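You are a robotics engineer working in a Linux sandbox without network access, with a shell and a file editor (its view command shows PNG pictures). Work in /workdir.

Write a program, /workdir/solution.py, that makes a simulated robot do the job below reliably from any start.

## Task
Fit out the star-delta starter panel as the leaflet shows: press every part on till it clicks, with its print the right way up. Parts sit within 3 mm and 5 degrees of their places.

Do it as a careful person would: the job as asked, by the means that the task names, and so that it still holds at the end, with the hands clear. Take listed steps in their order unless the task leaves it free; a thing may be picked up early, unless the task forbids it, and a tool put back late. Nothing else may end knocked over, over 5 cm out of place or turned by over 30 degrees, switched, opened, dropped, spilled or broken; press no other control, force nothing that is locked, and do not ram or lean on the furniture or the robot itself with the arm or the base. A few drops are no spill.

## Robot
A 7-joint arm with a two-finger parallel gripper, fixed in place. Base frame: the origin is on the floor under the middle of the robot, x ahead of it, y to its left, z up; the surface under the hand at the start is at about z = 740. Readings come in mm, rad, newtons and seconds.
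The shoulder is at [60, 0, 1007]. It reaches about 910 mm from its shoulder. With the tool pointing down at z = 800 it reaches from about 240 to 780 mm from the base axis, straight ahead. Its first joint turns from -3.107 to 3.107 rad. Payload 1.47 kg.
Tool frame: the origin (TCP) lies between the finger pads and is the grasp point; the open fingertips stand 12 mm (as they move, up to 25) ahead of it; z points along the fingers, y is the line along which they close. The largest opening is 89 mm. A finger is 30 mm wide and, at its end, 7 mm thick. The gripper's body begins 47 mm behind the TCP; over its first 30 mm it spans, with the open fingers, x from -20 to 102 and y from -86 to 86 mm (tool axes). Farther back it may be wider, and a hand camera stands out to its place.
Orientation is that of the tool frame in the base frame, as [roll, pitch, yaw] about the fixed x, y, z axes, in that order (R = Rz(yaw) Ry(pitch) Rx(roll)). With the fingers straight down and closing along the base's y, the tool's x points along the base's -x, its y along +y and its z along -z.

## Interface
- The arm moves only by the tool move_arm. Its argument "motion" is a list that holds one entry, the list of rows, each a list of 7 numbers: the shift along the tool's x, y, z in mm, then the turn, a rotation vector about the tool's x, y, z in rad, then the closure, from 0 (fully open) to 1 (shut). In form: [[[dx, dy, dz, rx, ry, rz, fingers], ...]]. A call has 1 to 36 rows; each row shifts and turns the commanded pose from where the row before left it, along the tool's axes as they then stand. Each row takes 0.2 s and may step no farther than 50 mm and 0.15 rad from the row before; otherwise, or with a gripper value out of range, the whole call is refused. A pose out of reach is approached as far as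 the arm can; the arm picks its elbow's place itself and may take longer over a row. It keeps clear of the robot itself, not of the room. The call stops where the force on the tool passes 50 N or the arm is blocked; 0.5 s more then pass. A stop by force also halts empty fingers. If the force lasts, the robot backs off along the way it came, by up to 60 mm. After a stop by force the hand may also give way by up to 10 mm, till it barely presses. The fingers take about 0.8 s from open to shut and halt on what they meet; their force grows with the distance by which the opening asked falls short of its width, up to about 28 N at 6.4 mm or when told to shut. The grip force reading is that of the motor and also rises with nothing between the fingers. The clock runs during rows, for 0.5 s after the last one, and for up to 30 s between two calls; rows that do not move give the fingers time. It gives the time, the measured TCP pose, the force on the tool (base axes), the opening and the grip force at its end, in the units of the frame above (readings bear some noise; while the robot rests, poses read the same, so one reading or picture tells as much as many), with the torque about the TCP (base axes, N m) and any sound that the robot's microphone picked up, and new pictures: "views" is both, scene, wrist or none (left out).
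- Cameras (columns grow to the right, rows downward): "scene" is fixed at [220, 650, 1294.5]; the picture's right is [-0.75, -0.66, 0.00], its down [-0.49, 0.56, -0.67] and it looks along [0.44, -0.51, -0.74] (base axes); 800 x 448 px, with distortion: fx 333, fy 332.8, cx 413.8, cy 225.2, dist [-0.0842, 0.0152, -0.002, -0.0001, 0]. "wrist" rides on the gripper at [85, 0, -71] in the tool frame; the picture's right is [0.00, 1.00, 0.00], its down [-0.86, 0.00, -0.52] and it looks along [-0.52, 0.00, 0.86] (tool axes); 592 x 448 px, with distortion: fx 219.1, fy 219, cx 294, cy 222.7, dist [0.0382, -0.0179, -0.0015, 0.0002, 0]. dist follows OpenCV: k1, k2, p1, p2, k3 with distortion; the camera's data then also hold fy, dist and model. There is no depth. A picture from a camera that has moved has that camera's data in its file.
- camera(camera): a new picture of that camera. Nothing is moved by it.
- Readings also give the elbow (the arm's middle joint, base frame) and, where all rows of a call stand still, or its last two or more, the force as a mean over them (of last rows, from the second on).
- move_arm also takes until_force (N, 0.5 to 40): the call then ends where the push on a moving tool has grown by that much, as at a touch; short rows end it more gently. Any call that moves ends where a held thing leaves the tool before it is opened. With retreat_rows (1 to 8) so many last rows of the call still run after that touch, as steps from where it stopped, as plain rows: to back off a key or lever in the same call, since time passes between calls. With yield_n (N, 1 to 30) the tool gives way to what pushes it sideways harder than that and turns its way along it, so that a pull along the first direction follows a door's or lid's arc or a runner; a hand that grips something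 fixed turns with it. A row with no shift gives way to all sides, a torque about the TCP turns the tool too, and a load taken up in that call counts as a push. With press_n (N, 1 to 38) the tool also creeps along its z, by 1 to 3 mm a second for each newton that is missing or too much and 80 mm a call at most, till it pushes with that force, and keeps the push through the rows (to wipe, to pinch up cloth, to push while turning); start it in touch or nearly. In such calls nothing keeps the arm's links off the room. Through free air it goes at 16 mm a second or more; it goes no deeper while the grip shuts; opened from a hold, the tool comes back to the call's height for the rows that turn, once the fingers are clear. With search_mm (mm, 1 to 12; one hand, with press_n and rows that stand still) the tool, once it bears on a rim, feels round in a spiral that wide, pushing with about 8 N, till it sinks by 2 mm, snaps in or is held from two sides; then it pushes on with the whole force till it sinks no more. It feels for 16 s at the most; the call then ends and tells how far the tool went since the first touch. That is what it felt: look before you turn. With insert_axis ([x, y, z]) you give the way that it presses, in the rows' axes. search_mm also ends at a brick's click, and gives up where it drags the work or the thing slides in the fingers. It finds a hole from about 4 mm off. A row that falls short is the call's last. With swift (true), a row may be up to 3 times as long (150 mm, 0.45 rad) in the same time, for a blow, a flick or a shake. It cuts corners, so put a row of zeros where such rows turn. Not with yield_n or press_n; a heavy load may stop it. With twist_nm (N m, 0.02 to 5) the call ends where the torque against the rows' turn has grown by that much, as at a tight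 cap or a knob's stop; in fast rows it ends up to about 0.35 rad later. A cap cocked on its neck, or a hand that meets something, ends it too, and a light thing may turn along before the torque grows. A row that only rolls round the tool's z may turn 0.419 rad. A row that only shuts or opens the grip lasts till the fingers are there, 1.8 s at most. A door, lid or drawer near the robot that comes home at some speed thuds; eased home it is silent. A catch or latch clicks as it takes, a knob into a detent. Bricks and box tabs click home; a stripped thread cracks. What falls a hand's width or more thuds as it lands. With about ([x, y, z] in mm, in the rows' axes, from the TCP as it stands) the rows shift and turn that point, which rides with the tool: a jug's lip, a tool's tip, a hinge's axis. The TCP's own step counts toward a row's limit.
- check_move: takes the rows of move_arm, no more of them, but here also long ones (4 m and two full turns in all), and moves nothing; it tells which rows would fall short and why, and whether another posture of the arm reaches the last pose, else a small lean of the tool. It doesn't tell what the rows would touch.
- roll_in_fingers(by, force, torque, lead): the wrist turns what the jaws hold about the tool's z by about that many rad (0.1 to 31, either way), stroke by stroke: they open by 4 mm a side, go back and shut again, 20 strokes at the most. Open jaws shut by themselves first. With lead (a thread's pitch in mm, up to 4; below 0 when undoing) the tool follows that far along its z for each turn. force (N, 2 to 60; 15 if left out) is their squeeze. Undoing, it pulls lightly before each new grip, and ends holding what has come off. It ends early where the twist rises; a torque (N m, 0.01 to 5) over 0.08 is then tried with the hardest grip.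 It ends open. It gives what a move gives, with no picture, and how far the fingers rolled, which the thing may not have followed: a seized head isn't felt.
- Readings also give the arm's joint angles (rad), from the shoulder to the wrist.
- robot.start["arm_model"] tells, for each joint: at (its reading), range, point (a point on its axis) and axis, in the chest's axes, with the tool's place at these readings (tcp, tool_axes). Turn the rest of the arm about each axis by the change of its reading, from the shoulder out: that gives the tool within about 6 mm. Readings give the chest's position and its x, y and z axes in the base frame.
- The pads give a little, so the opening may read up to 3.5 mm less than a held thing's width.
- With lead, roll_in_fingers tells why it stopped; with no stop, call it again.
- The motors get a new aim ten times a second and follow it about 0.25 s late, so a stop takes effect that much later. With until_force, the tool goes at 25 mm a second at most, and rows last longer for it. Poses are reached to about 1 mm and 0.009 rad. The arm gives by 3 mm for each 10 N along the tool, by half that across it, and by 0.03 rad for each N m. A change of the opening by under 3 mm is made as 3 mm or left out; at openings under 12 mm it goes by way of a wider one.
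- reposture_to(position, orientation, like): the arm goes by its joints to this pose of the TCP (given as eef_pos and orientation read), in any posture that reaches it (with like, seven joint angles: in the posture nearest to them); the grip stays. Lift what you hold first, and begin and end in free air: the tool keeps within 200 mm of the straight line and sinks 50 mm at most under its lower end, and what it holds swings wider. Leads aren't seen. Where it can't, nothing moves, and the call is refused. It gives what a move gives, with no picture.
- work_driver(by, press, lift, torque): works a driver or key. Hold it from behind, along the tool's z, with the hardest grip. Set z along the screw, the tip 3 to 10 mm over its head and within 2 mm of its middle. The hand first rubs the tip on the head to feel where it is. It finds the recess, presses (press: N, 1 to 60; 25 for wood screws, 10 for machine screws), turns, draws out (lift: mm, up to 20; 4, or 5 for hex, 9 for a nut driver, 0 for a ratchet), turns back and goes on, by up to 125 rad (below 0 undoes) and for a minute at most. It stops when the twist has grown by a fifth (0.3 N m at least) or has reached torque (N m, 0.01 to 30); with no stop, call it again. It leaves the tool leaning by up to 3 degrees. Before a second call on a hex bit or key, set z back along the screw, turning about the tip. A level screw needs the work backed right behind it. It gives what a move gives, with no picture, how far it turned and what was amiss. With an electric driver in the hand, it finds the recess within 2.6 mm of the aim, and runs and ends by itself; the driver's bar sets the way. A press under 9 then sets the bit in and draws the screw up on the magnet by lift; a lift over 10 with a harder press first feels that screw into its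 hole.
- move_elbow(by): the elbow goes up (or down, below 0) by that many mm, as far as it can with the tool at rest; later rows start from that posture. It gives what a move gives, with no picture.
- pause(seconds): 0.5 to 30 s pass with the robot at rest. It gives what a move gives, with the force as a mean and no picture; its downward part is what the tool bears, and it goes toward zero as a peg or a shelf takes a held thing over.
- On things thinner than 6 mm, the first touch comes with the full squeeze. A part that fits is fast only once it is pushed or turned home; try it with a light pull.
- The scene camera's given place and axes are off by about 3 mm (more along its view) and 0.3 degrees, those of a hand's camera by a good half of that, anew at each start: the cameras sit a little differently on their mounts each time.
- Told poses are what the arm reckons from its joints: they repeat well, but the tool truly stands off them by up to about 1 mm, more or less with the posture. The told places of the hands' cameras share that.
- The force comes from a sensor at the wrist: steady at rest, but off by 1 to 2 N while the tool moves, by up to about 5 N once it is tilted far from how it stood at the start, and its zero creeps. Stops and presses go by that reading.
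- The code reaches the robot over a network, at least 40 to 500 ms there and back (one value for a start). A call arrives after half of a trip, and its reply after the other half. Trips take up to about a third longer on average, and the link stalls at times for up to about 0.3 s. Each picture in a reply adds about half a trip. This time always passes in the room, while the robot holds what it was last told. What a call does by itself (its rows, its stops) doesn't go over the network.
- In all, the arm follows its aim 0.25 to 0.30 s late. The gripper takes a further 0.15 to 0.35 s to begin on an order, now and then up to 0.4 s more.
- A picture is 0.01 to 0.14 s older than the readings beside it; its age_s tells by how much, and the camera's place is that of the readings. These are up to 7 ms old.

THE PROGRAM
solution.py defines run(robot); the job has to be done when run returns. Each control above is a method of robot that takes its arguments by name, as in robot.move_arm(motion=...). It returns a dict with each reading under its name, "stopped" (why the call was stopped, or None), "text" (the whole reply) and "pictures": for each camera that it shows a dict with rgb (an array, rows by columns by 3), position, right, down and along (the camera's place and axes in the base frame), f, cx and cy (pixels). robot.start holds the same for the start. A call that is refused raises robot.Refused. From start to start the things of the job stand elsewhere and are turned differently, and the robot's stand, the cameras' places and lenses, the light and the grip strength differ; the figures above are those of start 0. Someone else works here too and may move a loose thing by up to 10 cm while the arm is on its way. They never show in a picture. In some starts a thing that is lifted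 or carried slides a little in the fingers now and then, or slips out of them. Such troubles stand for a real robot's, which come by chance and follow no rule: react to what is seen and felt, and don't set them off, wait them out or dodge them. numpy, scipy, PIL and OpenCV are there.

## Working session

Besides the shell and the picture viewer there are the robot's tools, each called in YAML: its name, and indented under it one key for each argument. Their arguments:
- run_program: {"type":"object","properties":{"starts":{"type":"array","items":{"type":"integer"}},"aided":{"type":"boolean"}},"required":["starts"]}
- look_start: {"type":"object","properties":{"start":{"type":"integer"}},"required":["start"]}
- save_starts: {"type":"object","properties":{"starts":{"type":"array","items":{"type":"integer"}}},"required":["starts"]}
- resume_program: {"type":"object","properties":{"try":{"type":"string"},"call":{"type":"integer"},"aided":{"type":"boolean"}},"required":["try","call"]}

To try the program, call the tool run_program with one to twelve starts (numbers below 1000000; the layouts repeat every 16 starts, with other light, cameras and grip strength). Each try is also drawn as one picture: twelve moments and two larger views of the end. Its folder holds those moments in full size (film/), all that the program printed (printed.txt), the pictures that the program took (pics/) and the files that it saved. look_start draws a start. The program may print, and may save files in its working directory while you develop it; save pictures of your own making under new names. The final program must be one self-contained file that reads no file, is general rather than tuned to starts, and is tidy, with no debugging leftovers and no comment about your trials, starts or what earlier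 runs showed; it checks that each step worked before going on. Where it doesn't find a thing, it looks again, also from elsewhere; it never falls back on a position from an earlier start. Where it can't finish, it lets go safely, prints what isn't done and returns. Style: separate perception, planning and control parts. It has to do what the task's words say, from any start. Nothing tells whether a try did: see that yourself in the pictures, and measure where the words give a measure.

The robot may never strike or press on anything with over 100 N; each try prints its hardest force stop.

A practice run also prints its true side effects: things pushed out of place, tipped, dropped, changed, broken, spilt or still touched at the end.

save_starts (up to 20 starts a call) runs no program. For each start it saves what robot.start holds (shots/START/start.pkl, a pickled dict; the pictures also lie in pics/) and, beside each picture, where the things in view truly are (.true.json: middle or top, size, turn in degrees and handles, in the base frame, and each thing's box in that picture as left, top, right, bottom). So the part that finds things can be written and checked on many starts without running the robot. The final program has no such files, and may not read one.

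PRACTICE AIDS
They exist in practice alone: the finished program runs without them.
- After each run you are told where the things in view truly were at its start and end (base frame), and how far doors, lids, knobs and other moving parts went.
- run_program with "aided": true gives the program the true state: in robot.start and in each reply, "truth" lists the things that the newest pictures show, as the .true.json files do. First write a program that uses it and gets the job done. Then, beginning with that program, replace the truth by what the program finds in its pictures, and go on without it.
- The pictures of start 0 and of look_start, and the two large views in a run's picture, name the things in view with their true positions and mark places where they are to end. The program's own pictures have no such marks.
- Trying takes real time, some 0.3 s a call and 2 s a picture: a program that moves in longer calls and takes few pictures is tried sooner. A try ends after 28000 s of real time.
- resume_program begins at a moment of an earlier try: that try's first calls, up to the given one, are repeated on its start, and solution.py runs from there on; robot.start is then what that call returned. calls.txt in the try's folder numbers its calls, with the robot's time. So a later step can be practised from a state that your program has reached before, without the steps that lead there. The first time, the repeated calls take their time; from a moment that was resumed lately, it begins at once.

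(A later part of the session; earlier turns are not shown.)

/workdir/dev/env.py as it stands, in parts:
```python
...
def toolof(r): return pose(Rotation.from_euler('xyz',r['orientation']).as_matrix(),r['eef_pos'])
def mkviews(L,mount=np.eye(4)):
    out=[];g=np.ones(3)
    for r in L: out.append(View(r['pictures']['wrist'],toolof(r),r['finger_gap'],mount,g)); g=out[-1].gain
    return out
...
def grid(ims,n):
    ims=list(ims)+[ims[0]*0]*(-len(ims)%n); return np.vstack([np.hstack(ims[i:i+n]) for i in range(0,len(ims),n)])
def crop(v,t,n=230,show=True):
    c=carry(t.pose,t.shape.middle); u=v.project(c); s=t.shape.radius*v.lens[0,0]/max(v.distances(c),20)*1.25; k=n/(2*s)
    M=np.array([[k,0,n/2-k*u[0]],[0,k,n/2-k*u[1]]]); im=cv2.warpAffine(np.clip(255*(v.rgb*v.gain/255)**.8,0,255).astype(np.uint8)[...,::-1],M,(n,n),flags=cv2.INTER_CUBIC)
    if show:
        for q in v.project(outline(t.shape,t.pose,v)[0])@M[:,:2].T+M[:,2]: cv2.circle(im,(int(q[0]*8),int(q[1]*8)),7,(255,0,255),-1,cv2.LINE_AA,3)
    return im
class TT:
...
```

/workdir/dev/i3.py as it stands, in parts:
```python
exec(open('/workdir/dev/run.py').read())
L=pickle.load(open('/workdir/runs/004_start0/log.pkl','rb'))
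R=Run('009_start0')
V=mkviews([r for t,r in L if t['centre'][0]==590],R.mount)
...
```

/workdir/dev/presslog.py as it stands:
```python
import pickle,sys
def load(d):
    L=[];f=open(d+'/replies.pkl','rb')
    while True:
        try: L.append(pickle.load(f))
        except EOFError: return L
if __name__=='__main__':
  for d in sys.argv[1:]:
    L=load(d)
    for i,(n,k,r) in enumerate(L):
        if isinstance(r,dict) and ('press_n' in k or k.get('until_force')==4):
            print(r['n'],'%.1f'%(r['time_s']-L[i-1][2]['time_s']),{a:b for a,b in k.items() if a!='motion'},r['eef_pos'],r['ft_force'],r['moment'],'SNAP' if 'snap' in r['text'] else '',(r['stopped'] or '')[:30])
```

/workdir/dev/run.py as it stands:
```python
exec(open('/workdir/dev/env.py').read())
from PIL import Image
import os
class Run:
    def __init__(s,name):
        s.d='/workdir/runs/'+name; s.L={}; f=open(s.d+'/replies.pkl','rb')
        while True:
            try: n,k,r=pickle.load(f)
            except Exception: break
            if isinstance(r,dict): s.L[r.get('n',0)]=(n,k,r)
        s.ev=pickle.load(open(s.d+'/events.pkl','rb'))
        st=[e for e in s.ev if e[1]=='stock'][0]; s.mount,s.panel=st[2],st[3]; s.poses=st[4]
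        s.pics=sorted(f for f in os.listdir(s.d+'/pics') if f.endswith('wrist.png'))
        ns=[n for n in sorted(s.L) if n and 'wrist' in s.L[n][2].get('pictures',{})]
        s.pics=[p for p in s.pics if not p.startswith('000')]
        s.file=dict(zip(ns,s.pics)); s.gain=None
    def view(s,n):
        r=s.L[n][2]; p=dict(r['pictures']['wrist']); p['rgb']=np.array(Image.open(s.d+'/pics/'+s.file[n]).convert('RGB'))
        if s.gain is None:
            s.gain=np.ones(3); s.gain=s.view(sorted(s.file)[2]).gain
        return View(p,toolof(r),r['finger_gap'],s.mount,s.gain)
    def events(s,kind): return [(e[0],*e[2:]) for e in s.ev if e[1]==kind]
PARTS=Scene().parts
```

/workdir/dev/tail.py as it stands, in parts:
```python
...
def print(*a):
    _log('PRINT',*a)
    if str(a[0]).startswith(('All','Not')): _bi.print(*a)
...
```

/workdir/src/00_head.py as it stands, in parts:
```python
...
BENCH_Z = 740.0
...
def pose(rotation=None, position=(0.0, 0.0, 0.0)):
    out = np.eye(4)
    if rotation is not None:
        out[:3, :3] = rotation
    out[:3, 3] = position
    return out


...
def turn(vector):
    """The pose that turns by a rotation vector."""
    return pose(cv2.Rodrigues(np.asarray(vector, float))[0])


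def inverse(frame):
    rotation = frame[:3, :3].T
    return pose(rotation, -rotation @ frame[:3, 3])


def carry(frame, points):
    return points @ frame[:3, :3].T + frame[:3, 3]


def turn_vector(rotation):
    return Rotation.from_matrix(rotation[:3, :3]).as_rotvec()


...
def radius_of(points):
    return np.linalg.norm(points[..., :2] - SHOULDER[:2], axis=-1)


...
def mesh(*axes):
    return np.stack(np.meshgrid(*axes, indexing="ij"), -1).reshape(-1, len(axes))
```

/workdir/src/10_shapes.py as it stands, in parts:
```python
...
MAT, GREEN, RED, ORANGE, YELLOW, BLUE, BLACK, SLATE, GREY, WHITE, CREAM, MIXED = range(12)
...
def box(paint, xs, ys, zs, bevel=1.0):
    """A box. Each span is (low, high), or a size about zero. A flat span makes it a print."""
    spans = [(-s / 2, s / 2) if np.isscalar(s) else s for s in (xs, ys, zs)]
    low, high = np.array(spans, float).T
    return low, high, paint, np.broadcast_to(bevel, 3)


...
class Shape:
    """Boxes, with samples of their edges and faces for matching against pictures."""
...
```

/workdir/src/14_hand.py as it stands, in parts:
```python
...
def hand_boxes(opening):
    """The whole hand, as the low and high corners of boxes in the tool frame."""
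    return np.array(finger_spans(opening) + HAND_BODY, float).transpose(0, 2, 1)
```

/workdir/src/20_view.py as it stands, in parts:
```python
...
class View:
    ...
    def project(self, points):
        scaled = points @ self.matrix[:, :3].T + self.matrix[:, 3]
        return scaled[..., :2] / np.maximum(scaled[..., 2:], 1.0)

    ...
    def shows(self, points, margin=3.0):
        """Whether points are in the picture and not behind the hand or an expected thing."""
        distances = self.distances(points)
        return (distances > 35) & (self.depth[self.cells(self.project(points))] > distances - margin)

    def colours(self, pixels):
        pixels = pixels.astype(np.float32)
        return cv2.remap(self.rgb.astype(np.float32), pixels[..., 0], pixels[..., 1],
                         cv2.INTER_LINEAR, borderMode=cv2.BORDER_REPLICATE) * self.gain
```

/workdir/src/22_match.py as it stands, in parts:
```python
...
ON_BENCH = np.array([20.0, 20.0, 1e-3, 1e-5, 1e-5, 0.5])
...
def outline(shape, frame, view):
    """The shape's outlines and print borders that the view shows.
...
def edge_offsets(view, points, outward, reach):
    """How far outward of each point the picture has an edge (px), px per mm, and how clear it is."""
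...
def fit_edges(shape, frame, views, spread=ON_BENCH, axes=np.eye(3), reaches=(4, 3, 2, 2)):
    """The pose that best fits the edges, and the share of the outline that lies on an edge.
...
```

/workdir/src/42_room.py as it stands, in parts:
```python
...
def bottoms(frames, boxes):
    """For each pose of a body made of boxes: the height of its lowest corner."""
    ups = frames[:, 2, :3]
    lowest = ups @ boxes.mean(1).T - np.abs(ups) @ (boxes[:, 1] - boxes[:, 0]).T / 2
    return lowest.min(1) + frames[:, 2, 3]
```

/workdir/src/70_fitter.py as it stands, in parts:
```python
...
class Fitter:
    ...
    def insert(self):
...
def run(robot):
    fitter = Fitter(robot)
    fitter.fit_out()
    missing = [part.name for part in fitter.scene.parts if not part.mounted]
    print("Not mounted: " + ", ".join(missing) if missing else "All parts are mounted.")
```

View /workdir/v/b.png

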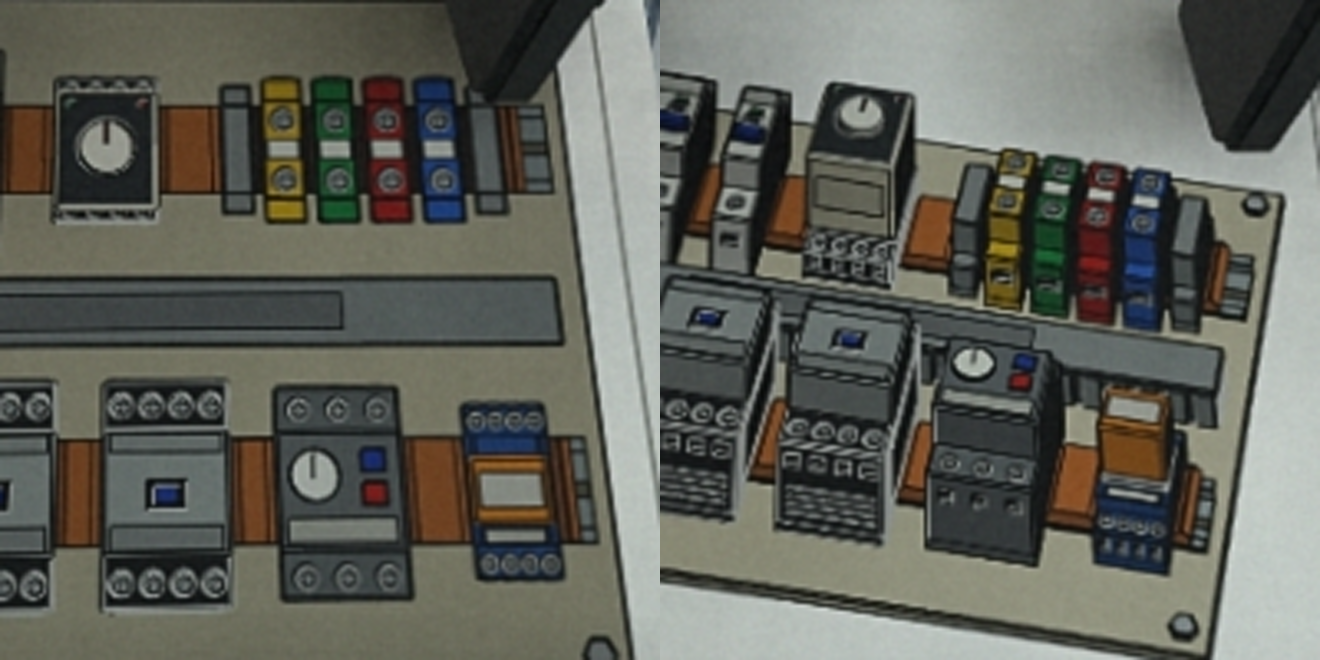

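```bash
cd /workdir && cat > dev/i4.py <<'E'
exec(open('/workdir/dev/run.py').read())
R=Run('009_start0'); P={p.name:p for p in PARTS}
def rect(v,T,z,h=30,n=180):
    xs=np.linspace(-h,h,n); pts=mesh(xs[::-1],xs,(z,))[:,[1,0,2]]
    c=v.colours(v.project(carry(T,pts)).reshape(n,n,2)); im=np.clip(255*(np.maximum(c,0)/255)**.8,0,255).astype(np.uint8)[...,::-1].copy()
    im[~v.shows(carry(T,pts)).reshape(n,n)]//=3
    return im
if __name__=='__main__':
  ims=[]
  for n,name,T,s in R.events('ink'):
    if ('relay'in name and n>430) or 'base' in name or 'control' in name: continue
    im=rect(R.view(n),T,P[name].print_height); cv2.putText(im,f'{n} {s:.2f}',(2,12),0,.45,(0,255,255)); ims.append(im)
  cv2.imwrite('v/a.png',grid(ims,7))
E
python dev/i4.py; grep -v '^#[0-9]* [0-9]*s     ' runs/009_start0/log.txt | cut -c1-150 | tail -48
```

```text
#489 1080s HOST [ 0.12 -0.06  0.06  0.02  0.02  0.04]
#490 1081s SETDOWN plug-in relay
#491 1084s INHAND [-0.25 -0.01 -0.01  0.    0.   -0.  ] share 0.45
#496 1092s TAKE plug-in relay MOUNT w 28.0 axis 1 tilt 0 at [ 363. -211.  761.]
#497 1094s REVIEW plug-in relay d[-5.6 -1.2 -0. ] 0.4deg
#497 1094s INK plug-in relay 1.0
#501 1101s INSERT plug-in relay
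#502 1104s INHAND [-7.27  0.03  6.68  0.    7.46  0.  ] share 0.70
#502 1104s INK plug-in relay 1.0
#502 1104s HOST [ 0.08 -0.01  0.24  0.01  0.    0.  ]
#503 1105s SETDOWN plug-in relay
#504 1108s INHAND [-0.26  0.03 -0.01  0.    0.    0.  ] share 0.52
#509 1116s TAKE plug-in timer up[0. 0. 1.] w 48.0 axis 1 tilt 50 at [487. 480. 760.]
#512 1124s REVIEW plug-in timer d[-0.8  0.4 -0. ] 0.0deg
#516 1132s SETDOWN plug-in timer
#517 1138s INHAND [-0.16  0.06  0.02  0.01 -0.   -0.01] share 0.85
#522 1145s TAKE plug-in timer MOUNT w 48.0 axis 1 tilt 0 at [441. 353. 773.]
#525 1150s REVIEW plug-in timer d[ 1.1 -0.4 -0. ] 0.1deg
#525 1150s INK plug-in timer 1.0
#529 1158s INSERT plug-in timer
#530 1162s INHAND [-0.42 -0.11  0.05 -0.01  0.03  0.02] share 0.84
#530 1162s INK plug-in timer 1.0
#530 1162s HOST [-0.23 -0.76 -0.41 -0.01 -0.02  0.2 ]
#532 1166s INHAND [-0.29 -0.02  0.05 -0.01  0.01  0.03] share 0.80
#532 1166s INK plug-in timer 1.0
#532 1166s HOST [-0.13 -0.34 -0.32  0.01 -0.02  0.01]
#536 1173s PRESSED True off [-0.64  0.39 -0.16]
#538 1176s TAKE auxiliary block up[1. 0. 0.] w 40.0 axis 1 tilt 50 at [232.  67. 756.]
#541 1183s REVIEW auxiliary block d[-1.  -0.3 -0. ] 0.6deg
#545 1191s SETDOWN auxiliary block
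#548 1199s INHAND [ 1.39  0.18 -0.82  0.    0.1   0.03] share 0.85
#553 1206s TAKE auxiliary block up[0. 0. 1.] w 40.0 axis 1 tilt 40 at [401. 313. 762.]
#554 1213s REVIEW auxiliary block d[-0.2 -0.2  0. ] 0.8deg
#558 1221s SETDOWN auxiliary block
#559 1228s INHAND [-2.06  0.57  3.05  0.01  0.61  0.04] share 0.64
#564 1236s TAKE auxiliary block MOUNT w 40.0 axis 1 tilt 0 at [441. 313. 756.]
#565 1243s REVIEW auxiliary block d[-0.6  1.1  0. ] 0.6deg
#565 1243s INK auxiliary block 1.0
#569 1250s INSERT auxiliary block
#570 1258s INHAND [ 0.84  0.5  -0.    0.02 -0.01  0.  ] share 0.98
#570 1258s INK auxiliary block 1.0
#570 1258s HOST [-0.35 -0.54  0.    0.02 -0.    0.03]
#572 1262s INHAND [ 0.18  0.44 -0.02  0.02 -0.01 -0.  ] share 0.98
#572 1262s INK auxiliary block 1.0
#572 1262s HOST [-0.24 -0.56  0.08  0.01  0.01  0.03]
#576 1269s PRESSED True off [ 0.78 -0.57  1.08]
#606 1331s PRINT Not mounted: plug-in relay
#606 1331s END real 884 cpu 31
```

View /workdir/v/a.png

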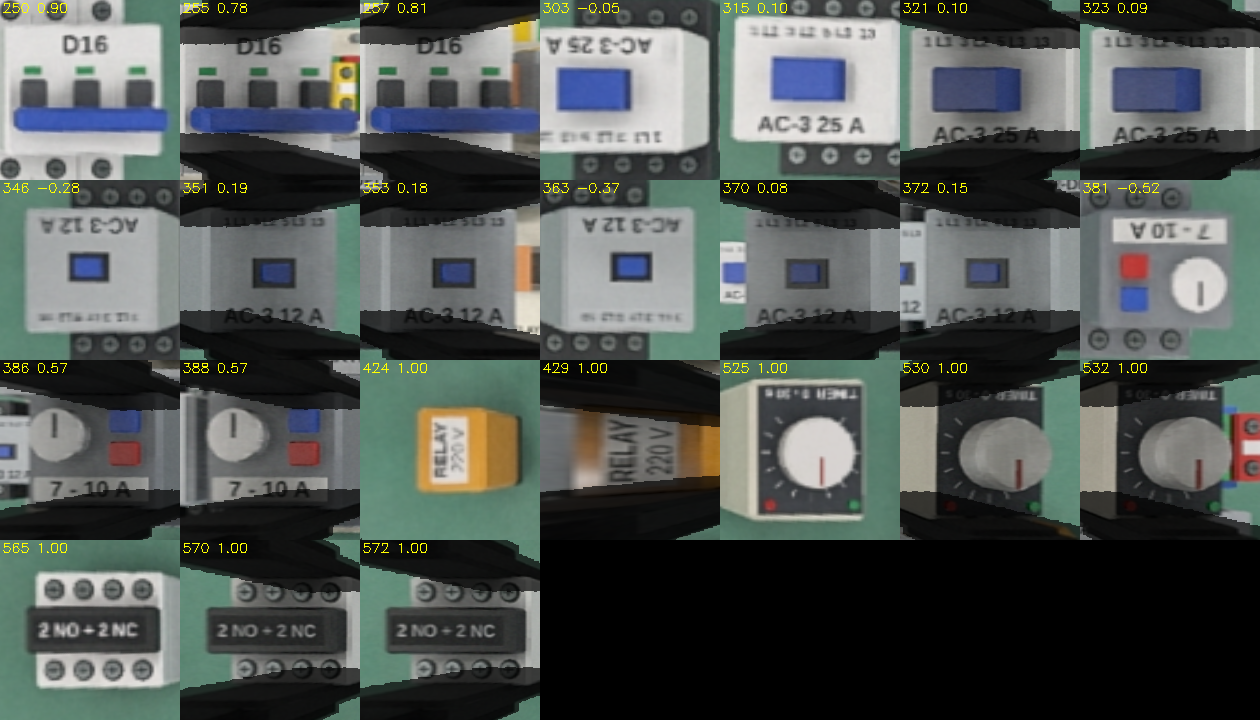

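```bash
cd /workdir && grep -E '^#(413|427|441|459|568|544|557) ' runs/009_start0/log.txt | cut -c1-110; cat > dev/d2.py <<'E'
exec(open('/workdir/dev/run.py').read())
def cost(shape,insts,update=False):
    tot=0;n=0
    for I in insts:
        T,_=fit_edges(shape,I['T'],I['views'],I.get('spread',ON_BENCH),I.get('axes',np.eye(3)),(2,2) if not update else (4,3,2,2))
        if 'spread' not in I:
            T=T.copy(); T[2,3]+=BENCH_Z-carry(T,shape.corners)[:,2].min()
        if update: I['T']=T
        for v in I['views']:
            p,o=outline(shape,T,v)
            if len(p)==0: continue
            off,sc,cl=edge_offsets(v,p,o,2); tot+=(1-np.exp(-(off/.8)**2/2)*cl).sum(); n+=len(p)
    return tot/n
def tune(make,P,insts,steps=(1,.5,.25)):
    cost(make(**P),insts,True)
    for st in steps:
        best=cost(make(**P),insts,True); best=cost(make(**P),insts)
        for k in P:
            for sg in (1,-1):
                while True:
                    Q=dict(P); Q[k]+=sg*st; c=cost(make(**Q),insts)
                    if c<best-1e-4: best,P=c,Q
                    else: break
        print(round(best,3),P)
    return P
if __name__=='__main__':
  L=pickle.load(open('/workdir/runs/004_start0/log.pkl','rb')); R=Run('009_start0')
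  V=mkviews([r for t,r in L if t['centre'][0]==590],R.mount)
  Q=turn(Z*np.pi/2)
  rv={e[0]:e[2] for e in R.events('review')}; ih={e[0]:e[3] for e in R.events('inhand')}
  def mk(px,py,ph,fx,fy,fh,cx,cy,h,lx,ly): return Shape([box(BLACK,px,py,(0,ph)),box(BLACK,fx,fy,(ph,fh)),box(ORANGE,cx,cy,(fh,h),1.5),box(WHITE,lx,ly,(h,h))])
  insts=[dict(T=R.poses[14]@Q,views=V),dict(T=rv[410][14]@Q,views=[R.view(410)]),dict(T=rv[424][14]@Q,views=[R.view(424)])]
  for n in (418,429):
    v=R.view(n); g=[e for e in R.events('inhand') if e[0]==n][0][2]
    insts.append(dict(T=v.tool@inverse(g)@Q,views=[v],spread=np.array([2,.5,2,.003,.03,.005]),axes=v.tool[:3,:3]))
  P=tune(mk,dict(px=21,py=15,ph=7.3,fx=28,fy=23,fh=12,cx=28,cy=22,h=42,lx=21,ly=14),insts)
  sh=mk(**P); cv2.imwrite('v/a.png',grid([crop(v,TT(sh,I['T']),260) for I in insts for v in I['views']],5))
E
python dev/d2.py
```

```text
#413 935s     move 1  [582.1, -139.6, 769.7] F [-0.9, 1.6, 5.8] g 27.9 stops so far: 1, the hardest at 82 N
#427 967s     move 1  [603.8, -190.1, 781.3] F [-0.2, 0.7, 0.1] g 27.9 stops so far: 1, the hardest at 82 N
#441 995s     move 1  [391.9, -240.5, 781.7] F [-0.1, 0.5, 0.0] g 27.9 stops so far: 1, the hardest at 82 N
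#459 1024s     move 1  [371.7, -219.8, 780.9] F [0.5, 0.8, 0.3] g 27.9 stops so far: 1, the hardest at 82 N
#544 1190s     move 1  [227.0, 80.5, 782.6] F [0.1, 0.5, 0.4] g 40.0 stops so far: 1, the hardest at 82 N
#557 1220s     move 1  [387.8, 317.5, 770.7] F [-0.1, 0.4, 0.5] g 40.0 stops so far: 1, the hardest at 82 N
#568 1249s     move 1  [439.9, 314.5, 769.9] F [0.0, 0.6, 0.3] g 40.0 stops so far: 1, the hardest at 82 N
0.336 {'px': 22, 'py': 16, 'ph': 7.3, 'fx': 28, 'fy': 22, 'fh': 12, 'cx': 28, 'cy': 22, 'h': 42, 'lx': 22, 'ly': 13}
0.299 {'px': 21.5, 'py': 16.5, 'ph': 7.3, 'fx': 28.5, 'fy': 22, 'fh': 12, 'cx': 28.5, 'cy': 22, 'h': 42.5, 'lx': 22.5, 'ly': 13}
0.293 {'px': 21.5, 'py': 16.75, 'ph': 7.05, 'fx': 28.5, 'fy': 22, 'fh': 12.5, 'cx': 28.5, 'cy': 22, 'h': 42.5, 'lx': 22.5, 'ly': 13}
```

View /workdir/v/a.png

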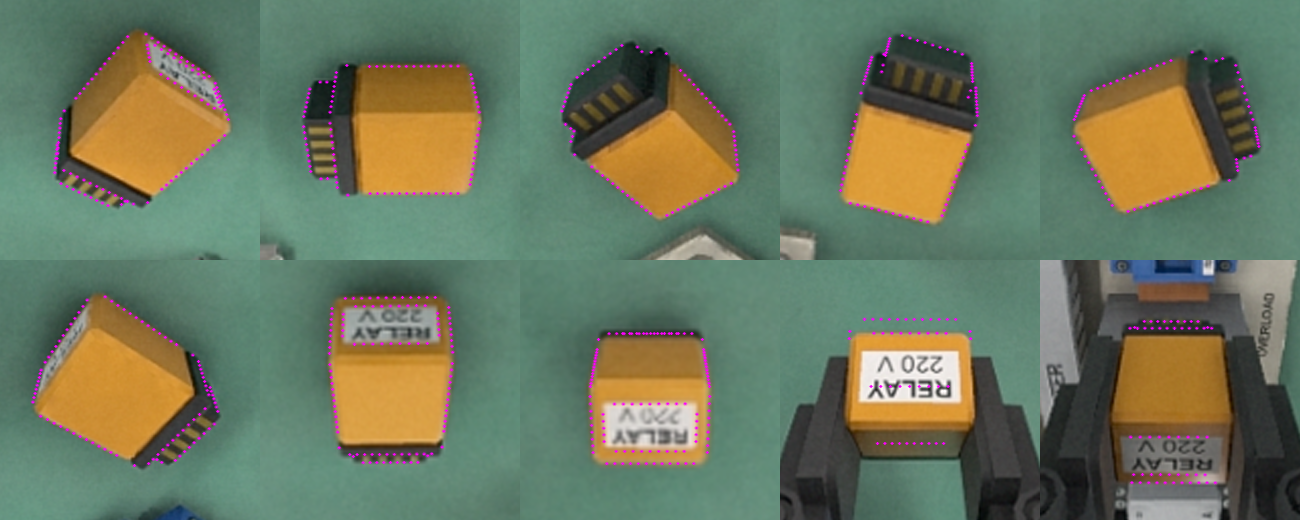

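```bash
cd /workdir && cat > dev/i5.py <<'E'
exec(open('/workdir/dev/run.py').read())
for name in sys.argv[1:]:
  R=Run(name)
  for n in sorted(R.L)[1:]:
    c,k,r=R.L[n]
    if c=='move_arm' and k['motion'][0][-1][6]==1 and R.L[n-1][2]['finger_gap']-r['finger_gap']>3:
        T=toolof(r); T0=toolof(R.L[n-1][2]); b=bottoms(T[None],hand_boxes(round(r['finger_gap'])))[0]-740
        if b<8 or abs(r['ft_force'][2])>2: print(n,'gap',r['finger_gap'],'tilt %d'%np.degrees(np.arccos(-T[2,2])),'xz %.2f'%T[2,0],'bottom %.1f'%b,'F',r['ft_force'],'before',R.L[n-1][2]['ft_force'],'dz',(T-T0)[:3,3],'r %d'%radius_of(T[:3,3]))
E
python dev/i5.py 009_start0 009_start5; grep -v '^#[0-9]* [0-9]*s     ' runs/009_start5/log.txt | cut -c1-150 | head -50 | tail -22
```

```text
38 gap 58.1 tilt 49 xz 0.76 bottom 2.3 F [0.0, 0.5, 0.4] before [0.1, 0.3, 0.2] dz [-0.1  0.   0.2] r 406
65 gap 58.1 tilt 50 xz 0.77 bottom -0.5 F [-0.5, 2.9, 9.5] before [-0.6, 0.6, 4.0] dz [1.4 0.5 2. ] r 459
95 gap 58.1 tilt 40 xz -0.65 bottom 2.9 F [-0.1, 0.3, -0.1] before [0.0, 0.2, 0.0] dz [-0.1 -0.1  0. ] r 434
122 gap 58.1 tilt 0 xz 0.00 bottom 0.8 F [-1.5, 1.5, 8.0] before [-1.2, 0.9, 3.5] dz [ 0.3 -0.2  3. ] r 627
135 gap 58.1 tilt 29 xz -0.50 bottom 2.2 F [-0.3, 0.4, 0.1] before [0.0, 0.3, 0.1] dz [ 0.  -0.1  0.5] r 608
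150 gap 40.0 tilt 0 xz -0.00 bottom 34.9 F [-0.8, 0.4, 2.8] before [0.2, 0.3, 0.0] dz [ 0.5 -0.3  1.4] r 648
168 gap 36.1 tilt 39 xz -0.64 bottom 2.4 F [0.1, 0.3, 0.2] before [0.1, 0.3, 0.2] dz [0.  0.  0.2] r 554
181 gap 36.1 tilt 0 xz 0.00 bottom 21.3 F [-0.1, -0.2, 2.6] before [0.3, 0.4, 0.2] dz [0.2 0.3 1. ] r 568
198 gap 36.3 tilt 29 xz 0.50 bottom 2.6 F [0.2, 0.6, 0.7] before [0.1, 0.6, 0.3] dz [0.  0.  0.1] r 268
211 gap 36.1 tilt 40 xz -0.64 bottom 2.6 F [-0.1, 0.2, 0.4] before [0.0, 0.3, 0.2] dz [-0.1  0.   0.2] r 385
267 gap 44.9 tilt 0 xz -0.00 bottom 47.9 F [0.8, 1.1, 3.0] before [-0.7, 0.0, 1.6] dz [0.8 0.1 1.9] r 584
281 gap 36.1 tilt 0 xz -0.00 bottom 20.9 F [0.7, 0.8, 3.1] before [-0.4, 0.3, 1.3] dz [0.7 0.4 1.6] r 559
295 gap 75.2 tilt 40 xz -0.64 bottom 5.2 F [-0.2, 1.0, 1.5] before [0.1, 0.5, 0.4] dz [ 0.  -0.1  0.1] r 333
336 gap 74.8 tilt 39 xz 0.64 bottom 4.4 F [0.2, -0.2, 0.0] before [0.5, 0.3, 0.0] dz [ 0.3 -0.5  0.2] r 694
384 gap 40.0 tilt 0 xz 0.00 bottom 46.0 F [-1.1, 0.7, 3.7] before [0.2, 0.5, 0.3] dz [ 0.1 -0.3  0.9] r 507
398 gap 36.1 tilt 0 xz 0.00 bottom 21.0 F [0.0, 0.5, 2.9] before [-0.3, 1.0, 1.4] dz [ 0.7 -0.8  1.6] r 639
413 gap 27.9 tilt 30 xz -0.50 bottom 0.2 F [-0.9, 1.6, 5.8] before [-2.1, 0.7, 4.7] dz [0.7 0.6 0.8] r 540
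515 gap 48.0 tilt 49 xz 0.76 bottom 2.6 F [-0.4, 0.4, 0.2] before [-0.2, 0.5, 0.3] dz [ 0.1 -0.2  0.1] r 641
544 gap 40.0 tilt 50 xz -0.77 bottom 2.5 F [0.1, 0.5, 0.4] before [0.1, 0.6, 0.5] dz [-0.2 -0.2  0.1] r 185
557 gap 40.0 tilt 39 xz -0.64 bottom 2.0 F [-0.1, 0.4, 0.5] before [-0.1, 0.5, 0.4] dz [-0.1 -0.2  0.1] r 456
568 gap 40.0 tilt 0 xz -0.00 bottom 5.9 F [0.0, 0.6, 0.3] before [0.0, 0.5, 0.3] dz [0.1 0.1 0.2] r 493
42 gap 58.0 tilt 29 xz -0.50 bottom 2.3 F [0.4, -0.1, 0.2] before [0.2, 0.1, 0.0] dz [0.  0.1 0.1] r 619
69 gap 58.0 tilt 40 xz -0.64 bottom 2.9 F [0.4, -0.1, 2.2] before [0.4, 0.0, 0.0] dz [-0.1 -0.2  0.1] r 409
98 gap 58.0 tilt 40 xz -0.65 bottom -0.6 F [-0.8, 1.0, 7.6] before [-1.3, -0.1, 5.0] dz [ 0.8 -0.3  2.3] r 623
#102 218s INHAND [ 2.62 -0.02 -5.62 -0.    6.07  0.01] share 0.62
#106 223s PRINT something is under the red terminal block
#106 223s SETDOWN red terminal block
#106 223s PRINT no room for the red terminal block
#106 223s SETDOWN red terminal block
#106 223s PRINT no room for the red terminal block
#106 223s SETDOWN red terminal block
#106 223s PRINT no room for the red terminal block
#106 223s SETDOWN red terminal block
#106 223s PRINT no room for the red terminal block
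#106 223s SETDOWN red terminal block
#106 223s PRINT no room for the red terminal block
#106 223s SETDOWN red terminal block
#106 223s PRINT no room for the red terminal block
#106 223s SETDOWN red terminal block
#106 223s PRINT no room for the red terminal block
#106 223s SETDOWN red terminal block
#106 223s PRINT no room for the red terminal block
#106 223s SETDOWN red terminal block
#106 223s PRINT no room for the red terminal block
#106 223s SETDOWN red terminal block
#106 223s PRINT no room for the red terminal block
```

```bash
cd /workdir && grep -E '^#(6[1-6]|11[89]|12[0-3]|40[89]|41[0-4]) ' runs/009_start0/log.txt | sed 's/stops so far.*//' | cut -c1-170; grep -E '^#(9[3-9]|10[0-6]) ' runs/009_start5/log.txt | cut -c1-170 | head -22; head -12 runs/009_start0/calls.txt | cut -c1-200; sed -n 60,80p runs/009_start0/calls.txt | cut -c1-200
```

```text
#61 150s     move 3  [476.8, -4.7, 879.8] F [-0.3, 0.0, 0.0] g 51.9
#61 150s TAKE green terminal block up[0. 0. 1.] w 58.0 axis 1 tilt 50 at [ 284. -400.  748.]
#62 154s     move 15  [286.6, -398.4, 841.0] F [-0.1, 0.4, -0.1] g 70.0
#62 154s REVIEW green terminal block d[-0.3  0.2 -0. ] 0.5deg
#63 155s     move 1  [286.1, -398.4, 825.7] F [-0.1, 0.4, 0.0] g 70.0
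#64 159s     move 14 {'until_force': 8} [286.6, -398.9, 763.4] F [-0.6, 0.6, 4.0] g 70.0
#65 161s     move 1  [288.0, -398.4, 765.4] F [-0.5, 2.9, 9.5] g 58.1
#66 162s     move 2  [285.9, -397.7, 800.7] F [-0.2, 0.2, -1.0] g 58.1
#66 162s SETDOWN green terminal block
#118 267s     move 3  [477.4, -53.4, 879.9] F [0.0, 0.3, -0.3] g 51.9
#118 267s TAKE blue terminal block up[-1. -0. -0.] w 58.0 axis 1 tilt 0 at [ 649. -213.  748.]
#119 273s     move 26  [647.2, -220.3, 836.9] F [-0.2, 0.5, -0.2] g 70.0
#119 273s REVIEW blue terminal block d[-0.8  0.4 -0. ] 0.0deg overload relay d[ 4.2  1.9 -0. ] 0.1deg
#120 274s     move 1  [646.3, -220.5, 822.6] F [0.2, 0.3, 0.3] g 70.0
#121 278s     move 14 {'until_force': 8} [646.8, -220.4, 759.1] F [-1.2, 0.9, 3.5] g 70.4
#122 280s     move 1  [647.1, -220.6, 762.1] F [-1.5, 1.5, 8.0] g 58.1
#123 281s     move 2  [645.9, -220.6, 796.8] F [0.0, 0.2, -1.0] g 58.1
#123 281s SETDOWN blue terminal block
#408 919s     move 3  [353.4, -81.4, 868.1] F [0.0, 0.5, 0.1] g 47.5 
#408 919s TAKE plug-in relay up[0. 0. 1.] w 28.0 axis 1 tilt 30 at [ 590. -142.  752.]
#409 927s     move 36  [568.9, -133.8, 850.8] F [0.4, 0.8, 0.3] g 39.6 
#410 929s     move 5  [581.5, -142.2, 847.2] F [0.2, 0.8, 0.0] g 39.6 
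#410 929s REVIEW plug-in relay d[-0.1  2.   0. ] 0.7deg
#411 930s     move 1  [581.4, -139.7, 832.0] F [0.2, 0.3, 0.0] g 39.6 
#412 934s     move 14 {'until_force': 8} [581.4, -140.2, 768.9] F [-2.1, 0.7, 4.7] g 39.6 
#413 935s     move 1  [582.1, -139.6, 769.7] F [-0.9, 1.6, 5.8] g 27.9 
#414 936s     move 2  [580.5, -139.6, 806.6] F [0.4, 0.6, -0.4] g 27.9 
#414 936s SETDOWN plug-in relay
#93 194s     move 1  [313.2, -432.9, 806.0] F [0.0, 0.0, -0.1] g 52.0
#94 196s     move 3  [313.4, -432.0, 878.0] F [-0.2, 0.0, -0.4] g 52.0
#94 196s TAKE red terminal block up[0. 0. 1.] w 58.0 axis 1 tilt 40 at [683. -11. 748.]
#95 200s     move 17  [683.3, -12.2, 840.0] F [-0.2, 0.0, -0.1] g 70.0
#95 200s REVIEW red terminal block d[-0.1 -0.8 -0. ] 0.0deg
#96 201s     move 1  [682.9, -13.3, 825.9] F [-0.1, 0.1, 0.1] g 70.0
#97 204s     move 14 {'until_force': 8} [683.0, -13.1, 763.7] F [-1.3, -0.1, 5.0] g 70.4
#98 206s     move 1  [683.8, -13.4, 766.0] F [-0.8, 1.0, 7.6] g 58.0
#99 208s     move 2  [682.5, -13.1, 800.7] F [-0.2, 0.0, -0.4] g 58.0
#99 208s SETDOWN red terminal block
#100 215s     move 34  [672.5, -66.9, 805.0] F [0.1, -0.4, -0.6] g 58.0
#101 217s     repo 0  [672.1, -66.1, 813.8] F [-0.3, -0.1, -0.6] g 58.0
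#102 218s     move 1  [672.0, -66.4, 813.4] F [-0.2, -0.1, -0.6] g 58.0
#102 218s INHAND [ 2.62 -0.02 -5.62 -0.    6.07  0.01] share 0.62
#103 219s     move 1  [672.3, -65.2, 787.5] F [0.2, -0.1, -1.0] g 58.0
#104 220s     move 5 {'until_force': 5} [672.7, -65.4, 769.6] F [-0.2, -0.3, 2.0] g 58.0
#105 222s     move 8 {'until_force': 2.5} [672.7, -65.5, 769.7] F [0.2, 0.0, 1.2] g 58.0 stopped in row 2: the force on the tool changed by as much as was asked; the comm
#106 223s     move 2  [671.7, -65.3, 829.1] F [0.0, 0.1, -1.0] g 58.0
#106 223s PRINT something is under the red terminal block
#106 223s SETDOWN red terminal block
#106 223s PRINT no room for the red terminal block
#106 223s SETDOWN red terminal block
1 4.0 s move_arm
2 6.5 s move_arm
3 9.0 s move_arm
4 10.7 s reposture_to
5 11.7 s move_arm
6 14.1 s move_arm
7 16.6 s move_arm
8 18.3 s reposture_to
9 19.2 s move_arm
10 21.7 s move_arm
11 24.1 s move_arm
12 25.7 s reposture_to
60 148.8 s move_arm
61 150.2 s move_arm
62 154.1 s move_arm
63 155.2 s move_arm
64 158.7 s move_arm
65 160.6 s move_arm
66 161.8 s move_arm
67 166.8 s move_arm
68 168.0 s move_arm
69 169.7 s move_arm
70 171.2 s move_arm
71 172.5 s move_arm
72 173.7 s move_arm
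73 176.5 s move_arm
74 177.6 s move_arm
75 181.2 s move_arm
76 182.5 s move_arm
77 183.6 s move_arm
78 189.8 s move_arm
79 191.3 s reposture_to
80 192.2 s move_arm
```

```bash
cd /workdir && cat > dev/i6.py <<'E'
exec(open('/workdir/dev/run.py').read())
R=Run(sys.argv[1]); C=toolof(R.L[0][2]); a,b=map(int,sys.argv[2:4])
for n in sorted(R.L)[1:]:
    c,k,r=R.L[n]; T=toolof(r)
    if c=='move_arm':
        for row in k['motion'][0]: C=C@pose(turn(row[3:6])[:3,:3],row[:3])
    rest=sum(1 for row in k.get('motion',[[]])[0][::-1][:6] if np.abs(row[:6]).max()<1e-6)
    if a<=n<=b: print(n,c[:4],len(k.get('motion',[[]])[0]),'rest',rest,{x:y for x,y in k.items() if x in('press_n','until_force')},(T-C)[:3,3],np.degrees(turn_vector(T@inverse(C))),r['ft_force'],(r['stopped'] or '')[:110])
    if c!='move_arm' or r['stopped'] or 'press_n' in k: C=T
E
python dev/i6.py 009_start0 50 72; python dev/i6.py 009_start0 112 122;python - <<'E'
import sys; sys.path.insert(0,'/workdir/dev')
from presslog import load
L=load('/workdir/runs/009_start0')
for n,k,r in L:
    if isinstance(r,dict) and r.get('n') in (57,59,60): print(r['text'][-520:],'\n')
E
```

```text
50 move 2 rest 0 {} [-0.01  0.77 -0.3 ] [ 0.05  0.12 -0.29] [0.0, 0.4, -0.8] 
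51 move 27 rest 2 {} [ 0.17  0.26 -0.32] [0.31 0.09 0.06] [-0.2, 0.1, -0.5] 
52 repo 0 rest 0 {} [ 0.47  0.06 -0.72] [0.31 0.09 0.06] [-0.2, 0.1, -0.5] 
53 move 1 rest 1 {} [0.1 0.  0.9] [0. 0. 0.] [-0.2, 0.1, -0.5] 
54 move 1 rest 0 {} [-0.48 -0.01  0.56] [-0.05 -0.16  0.23] [-0.1, 0.0, -0.4] 
55 move 11 rest 2 {'until_force': 6} [ 0.02 -0.21  0.36] [-0.11 -0.22  0.11] [0.1, 0.0, -0.5] 
56 move 3 rest 2 {} [ 0.62 -0.07  0.41] [-0.3  -0.05 -0.24] [-0.1, 0.3, -0.7] 
57 move 8 rest 1 {'until_force': 4} [ 0.19 -0.9   5.11] [-0.4  -0.03 -0.35] [0.1, 0.0, 0.2] stopped in row 7: the force on the tool changed by as much as was asked; the commanded pose now lies on the ro
58 move 6 rest 6 {'press_n': 14} [ 0.7  0.3 -0.1] [-0.17  0.12  0.11] [-5.0, -0.9, 13.1] 
59 move 6 rest 6 {'press_n': 26} [-0.3  0.  -1. ] [ 0.17  0.01 -0.  ] [-10.9, 0.2, 24.2] 
60 move 1 rest 1 {} [0. 0. 0.] [-0.   -0.13  0.  ] [0.1, 0.1, -0.3] 
61 move 3 rest 0 {} [ -0.9   0.3 -11.8] [-0.   -0.13  0.  ] [-0.3, 0.0, 0.0] 
62 move 15 rest 2 {} [  0.37  -0.19 -12.6 ] [ 0.05 -0.09  0.05] [-0.1, 0.4, -0.1] 
63 move 1 rest 0 {} [  0.33  -0.51 -12.94] [-0.01 -0.03 -0.05] [-0.1, 0.4, 0.0] 
64 move 14 rest 1 {'until_force': 8} [  0.87  -0.99 -10.24] [-0.07 -0.08  0.04] [-0.6, 0.6, 4.0] 
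65 move 1 rest 1 {} [ 2.27 -0.49 -8.24] [-0.08 -0.02 -0.12] [-0.5, 2.9, 9.5] 
66 move 2 rest 0 {} [  0.15   0.2  -12.94] [-0.04  0.01  0.06] [-0.2, 0.2, -1.0] 
67 move 21 rest 2 {} [  0.42  -0.38 -12.25] [-0.12 -0.17 -0.03] [0.0, 0.3, -0.6] 
68 move 1 rest 0 {} [  0.75  -0.18 -12.05] [ 0.07 -0.06 -0.01] [0.0, 0.6, -0.6] 
69 move 5 rest 1 {'until_force': 5} [  0.88  -0.49 -12.05] [ 0.09 -0.11 -0.06] [-0.3, 0.3, -0.8] 
70 move 8 rest 1 {'until_force': 2.5} [ 0.89 -0.4  -3.65] [ 0.07 -0.06 -0.01] [-0.2, 0.6, 0.1] stopped in row 4: the force on the tool changed by as much as was asked; the commanded pose now lies on the ro
71 move 1 rest 1 {} [0. 0. 0.] [0. 0. 0.] [-0.1, 0.3, -0.2] 
72 move 2 rest 0 {} [-0.7  0.1 -0.1] [0. 0. 0.] [-0.1, 0.2, -0.1] 
112 move 11 rest 2 {'until_force': 6} [-0.06 -0.33  0.03] [-0.13 -0.14 -0.04] [0.0, 0.1, -0.5] 
113 move 3 rest 2 {} [-0.53  0.11 -0.5 ] [-0.21 -0.17 -0.03] [0.0, -0.1, -0.7] 
114 move 8 rest 1 {'until_force': 4} [ 0.09 -0.73  4.3 ] [ 0.18  0.08 -0.09] [-0.2, -0.2, 0.7] stopped in row 7: the force on the tool changed by as much as was asked; the commanded pose now lies on the ro
115 move 6 rest 6 {'press_n': 14} [ 0.3 -0.1 -0.3] [ 0.06 -0.    0.  ] [-4.4, -0.8, 13.2] 
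116 move 6 rest 6 {'press_n': 26} [-0.5  0.4 -0.6] [-0.17 -0.06  0.06] [-11.2, 0.3, 25.1] 
117 move 1 rest 1 {} [-0.2  0.1 -0.1] [-0.   -0.13 -0.  ] [0.2, 0.1, 0.0] 
118 move 3 rest 0 {} [ -0.2   1.1 -11.8] [-0.   -0.24 -0.  ] [0.0, 0.3, -0.3] 
119 move 26 rest 2 {} [  0.37   0.88 -12.05] [-0.2   0.15  0.1 ] [-0.2, 0.5, -0.2] 
120 move 1 rest 0 {} [  0.38   0.66 -11.17] [-0.3   0.14  0.15] [0.2, 0.3, 0.3] 
121 move 14 rest 1 {'until_force': 8} [ 0.81  0.67 -9.67] [-0.19  0.11  0.15] [-1.2, 0.9, 3.5] 
122 move 1 rest 1 {} [ 1.11  0.47 -6.67] [-0.1  -0.03  0.15] [-1.5, 1.5, 8.0] 
rientation: [-3.14, -0.004, -1.576]
ft_force: [0.1, 0.0, 0.2]
moment: [0.0, 0.02, 0.0]
finger_gap: 40.0
grasp_force: 28.7
joint angles: [-0.093, 0.106, 0.08, 2.433, -0.023, 0.6, 1.583]
elbow: [142.8, -3.0, 1293.1]
joints allow a turn about the tool's z of: [1.396, -4.712]
chest position: [0.1, 0.2, 1007.1]
chest axes: [[1.0, 0.0, 0.0], [0.0, 1.0, 0.0], [0.0, 0.0, 1.0]]
stopped in row 7: the force on the tool changed by as much as was asked; the commanded pose now lies on the row's line, as far along as the tool got 

time_s: 147.0
eef_pos: [477.7, -5.0, 806.6]
orientation: [3.141, -0.004, -1.574]
ft_force: [-10.9, 0.2, 24.2]
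mean force: [-10.83, -0.13, 23.63]
moment: [0.0, 0.34, 0.01]
finger_gap: 40.0
grasp_force: 27.7
joint angles: [-0.093, 0.113, 0.08, 2.429, -0.021, 0.599, 1.58]
elbow: [144.9, -3.9, 1291.9]
joints allow a turn about the tool's z of: [1.571, -4.712]
chest position: [-0.5, 0.0, 1006.7]
chest axes: [[1.0, 0.0, 0.0007], [0.0, 1.0, 0.0], [-0.0007, 0.0, 1.0]]
heard: snap 

time_s: 148.8
eef_pos: [477.7, -5.0, 806.6]
orientation: [-3.14, -0.004, -1.574]
ft_force: [0.1, 0.1, -0.3]
mean force: [-0.08, 0.17, -0.02]
moment: [-0.01, -0.01, 0.0]
finger_gap: 51.9
grasp_force: 0.1
joint angles: [-0.091, 0.11, 0.08, 2.433, -0.021, 0.597, 1.578]
elbow: [143.9, -3.9, 1293.0]
joints allow a turn about the tool's z of: [1.396, -4.712]
chest position: [0.2, 0.1, 1006.9]
chest axes: [[1.0, 0.0, 0.0], [0.0, 1.0, 0.0], [0.0, 0.0, 1.0]] 
```

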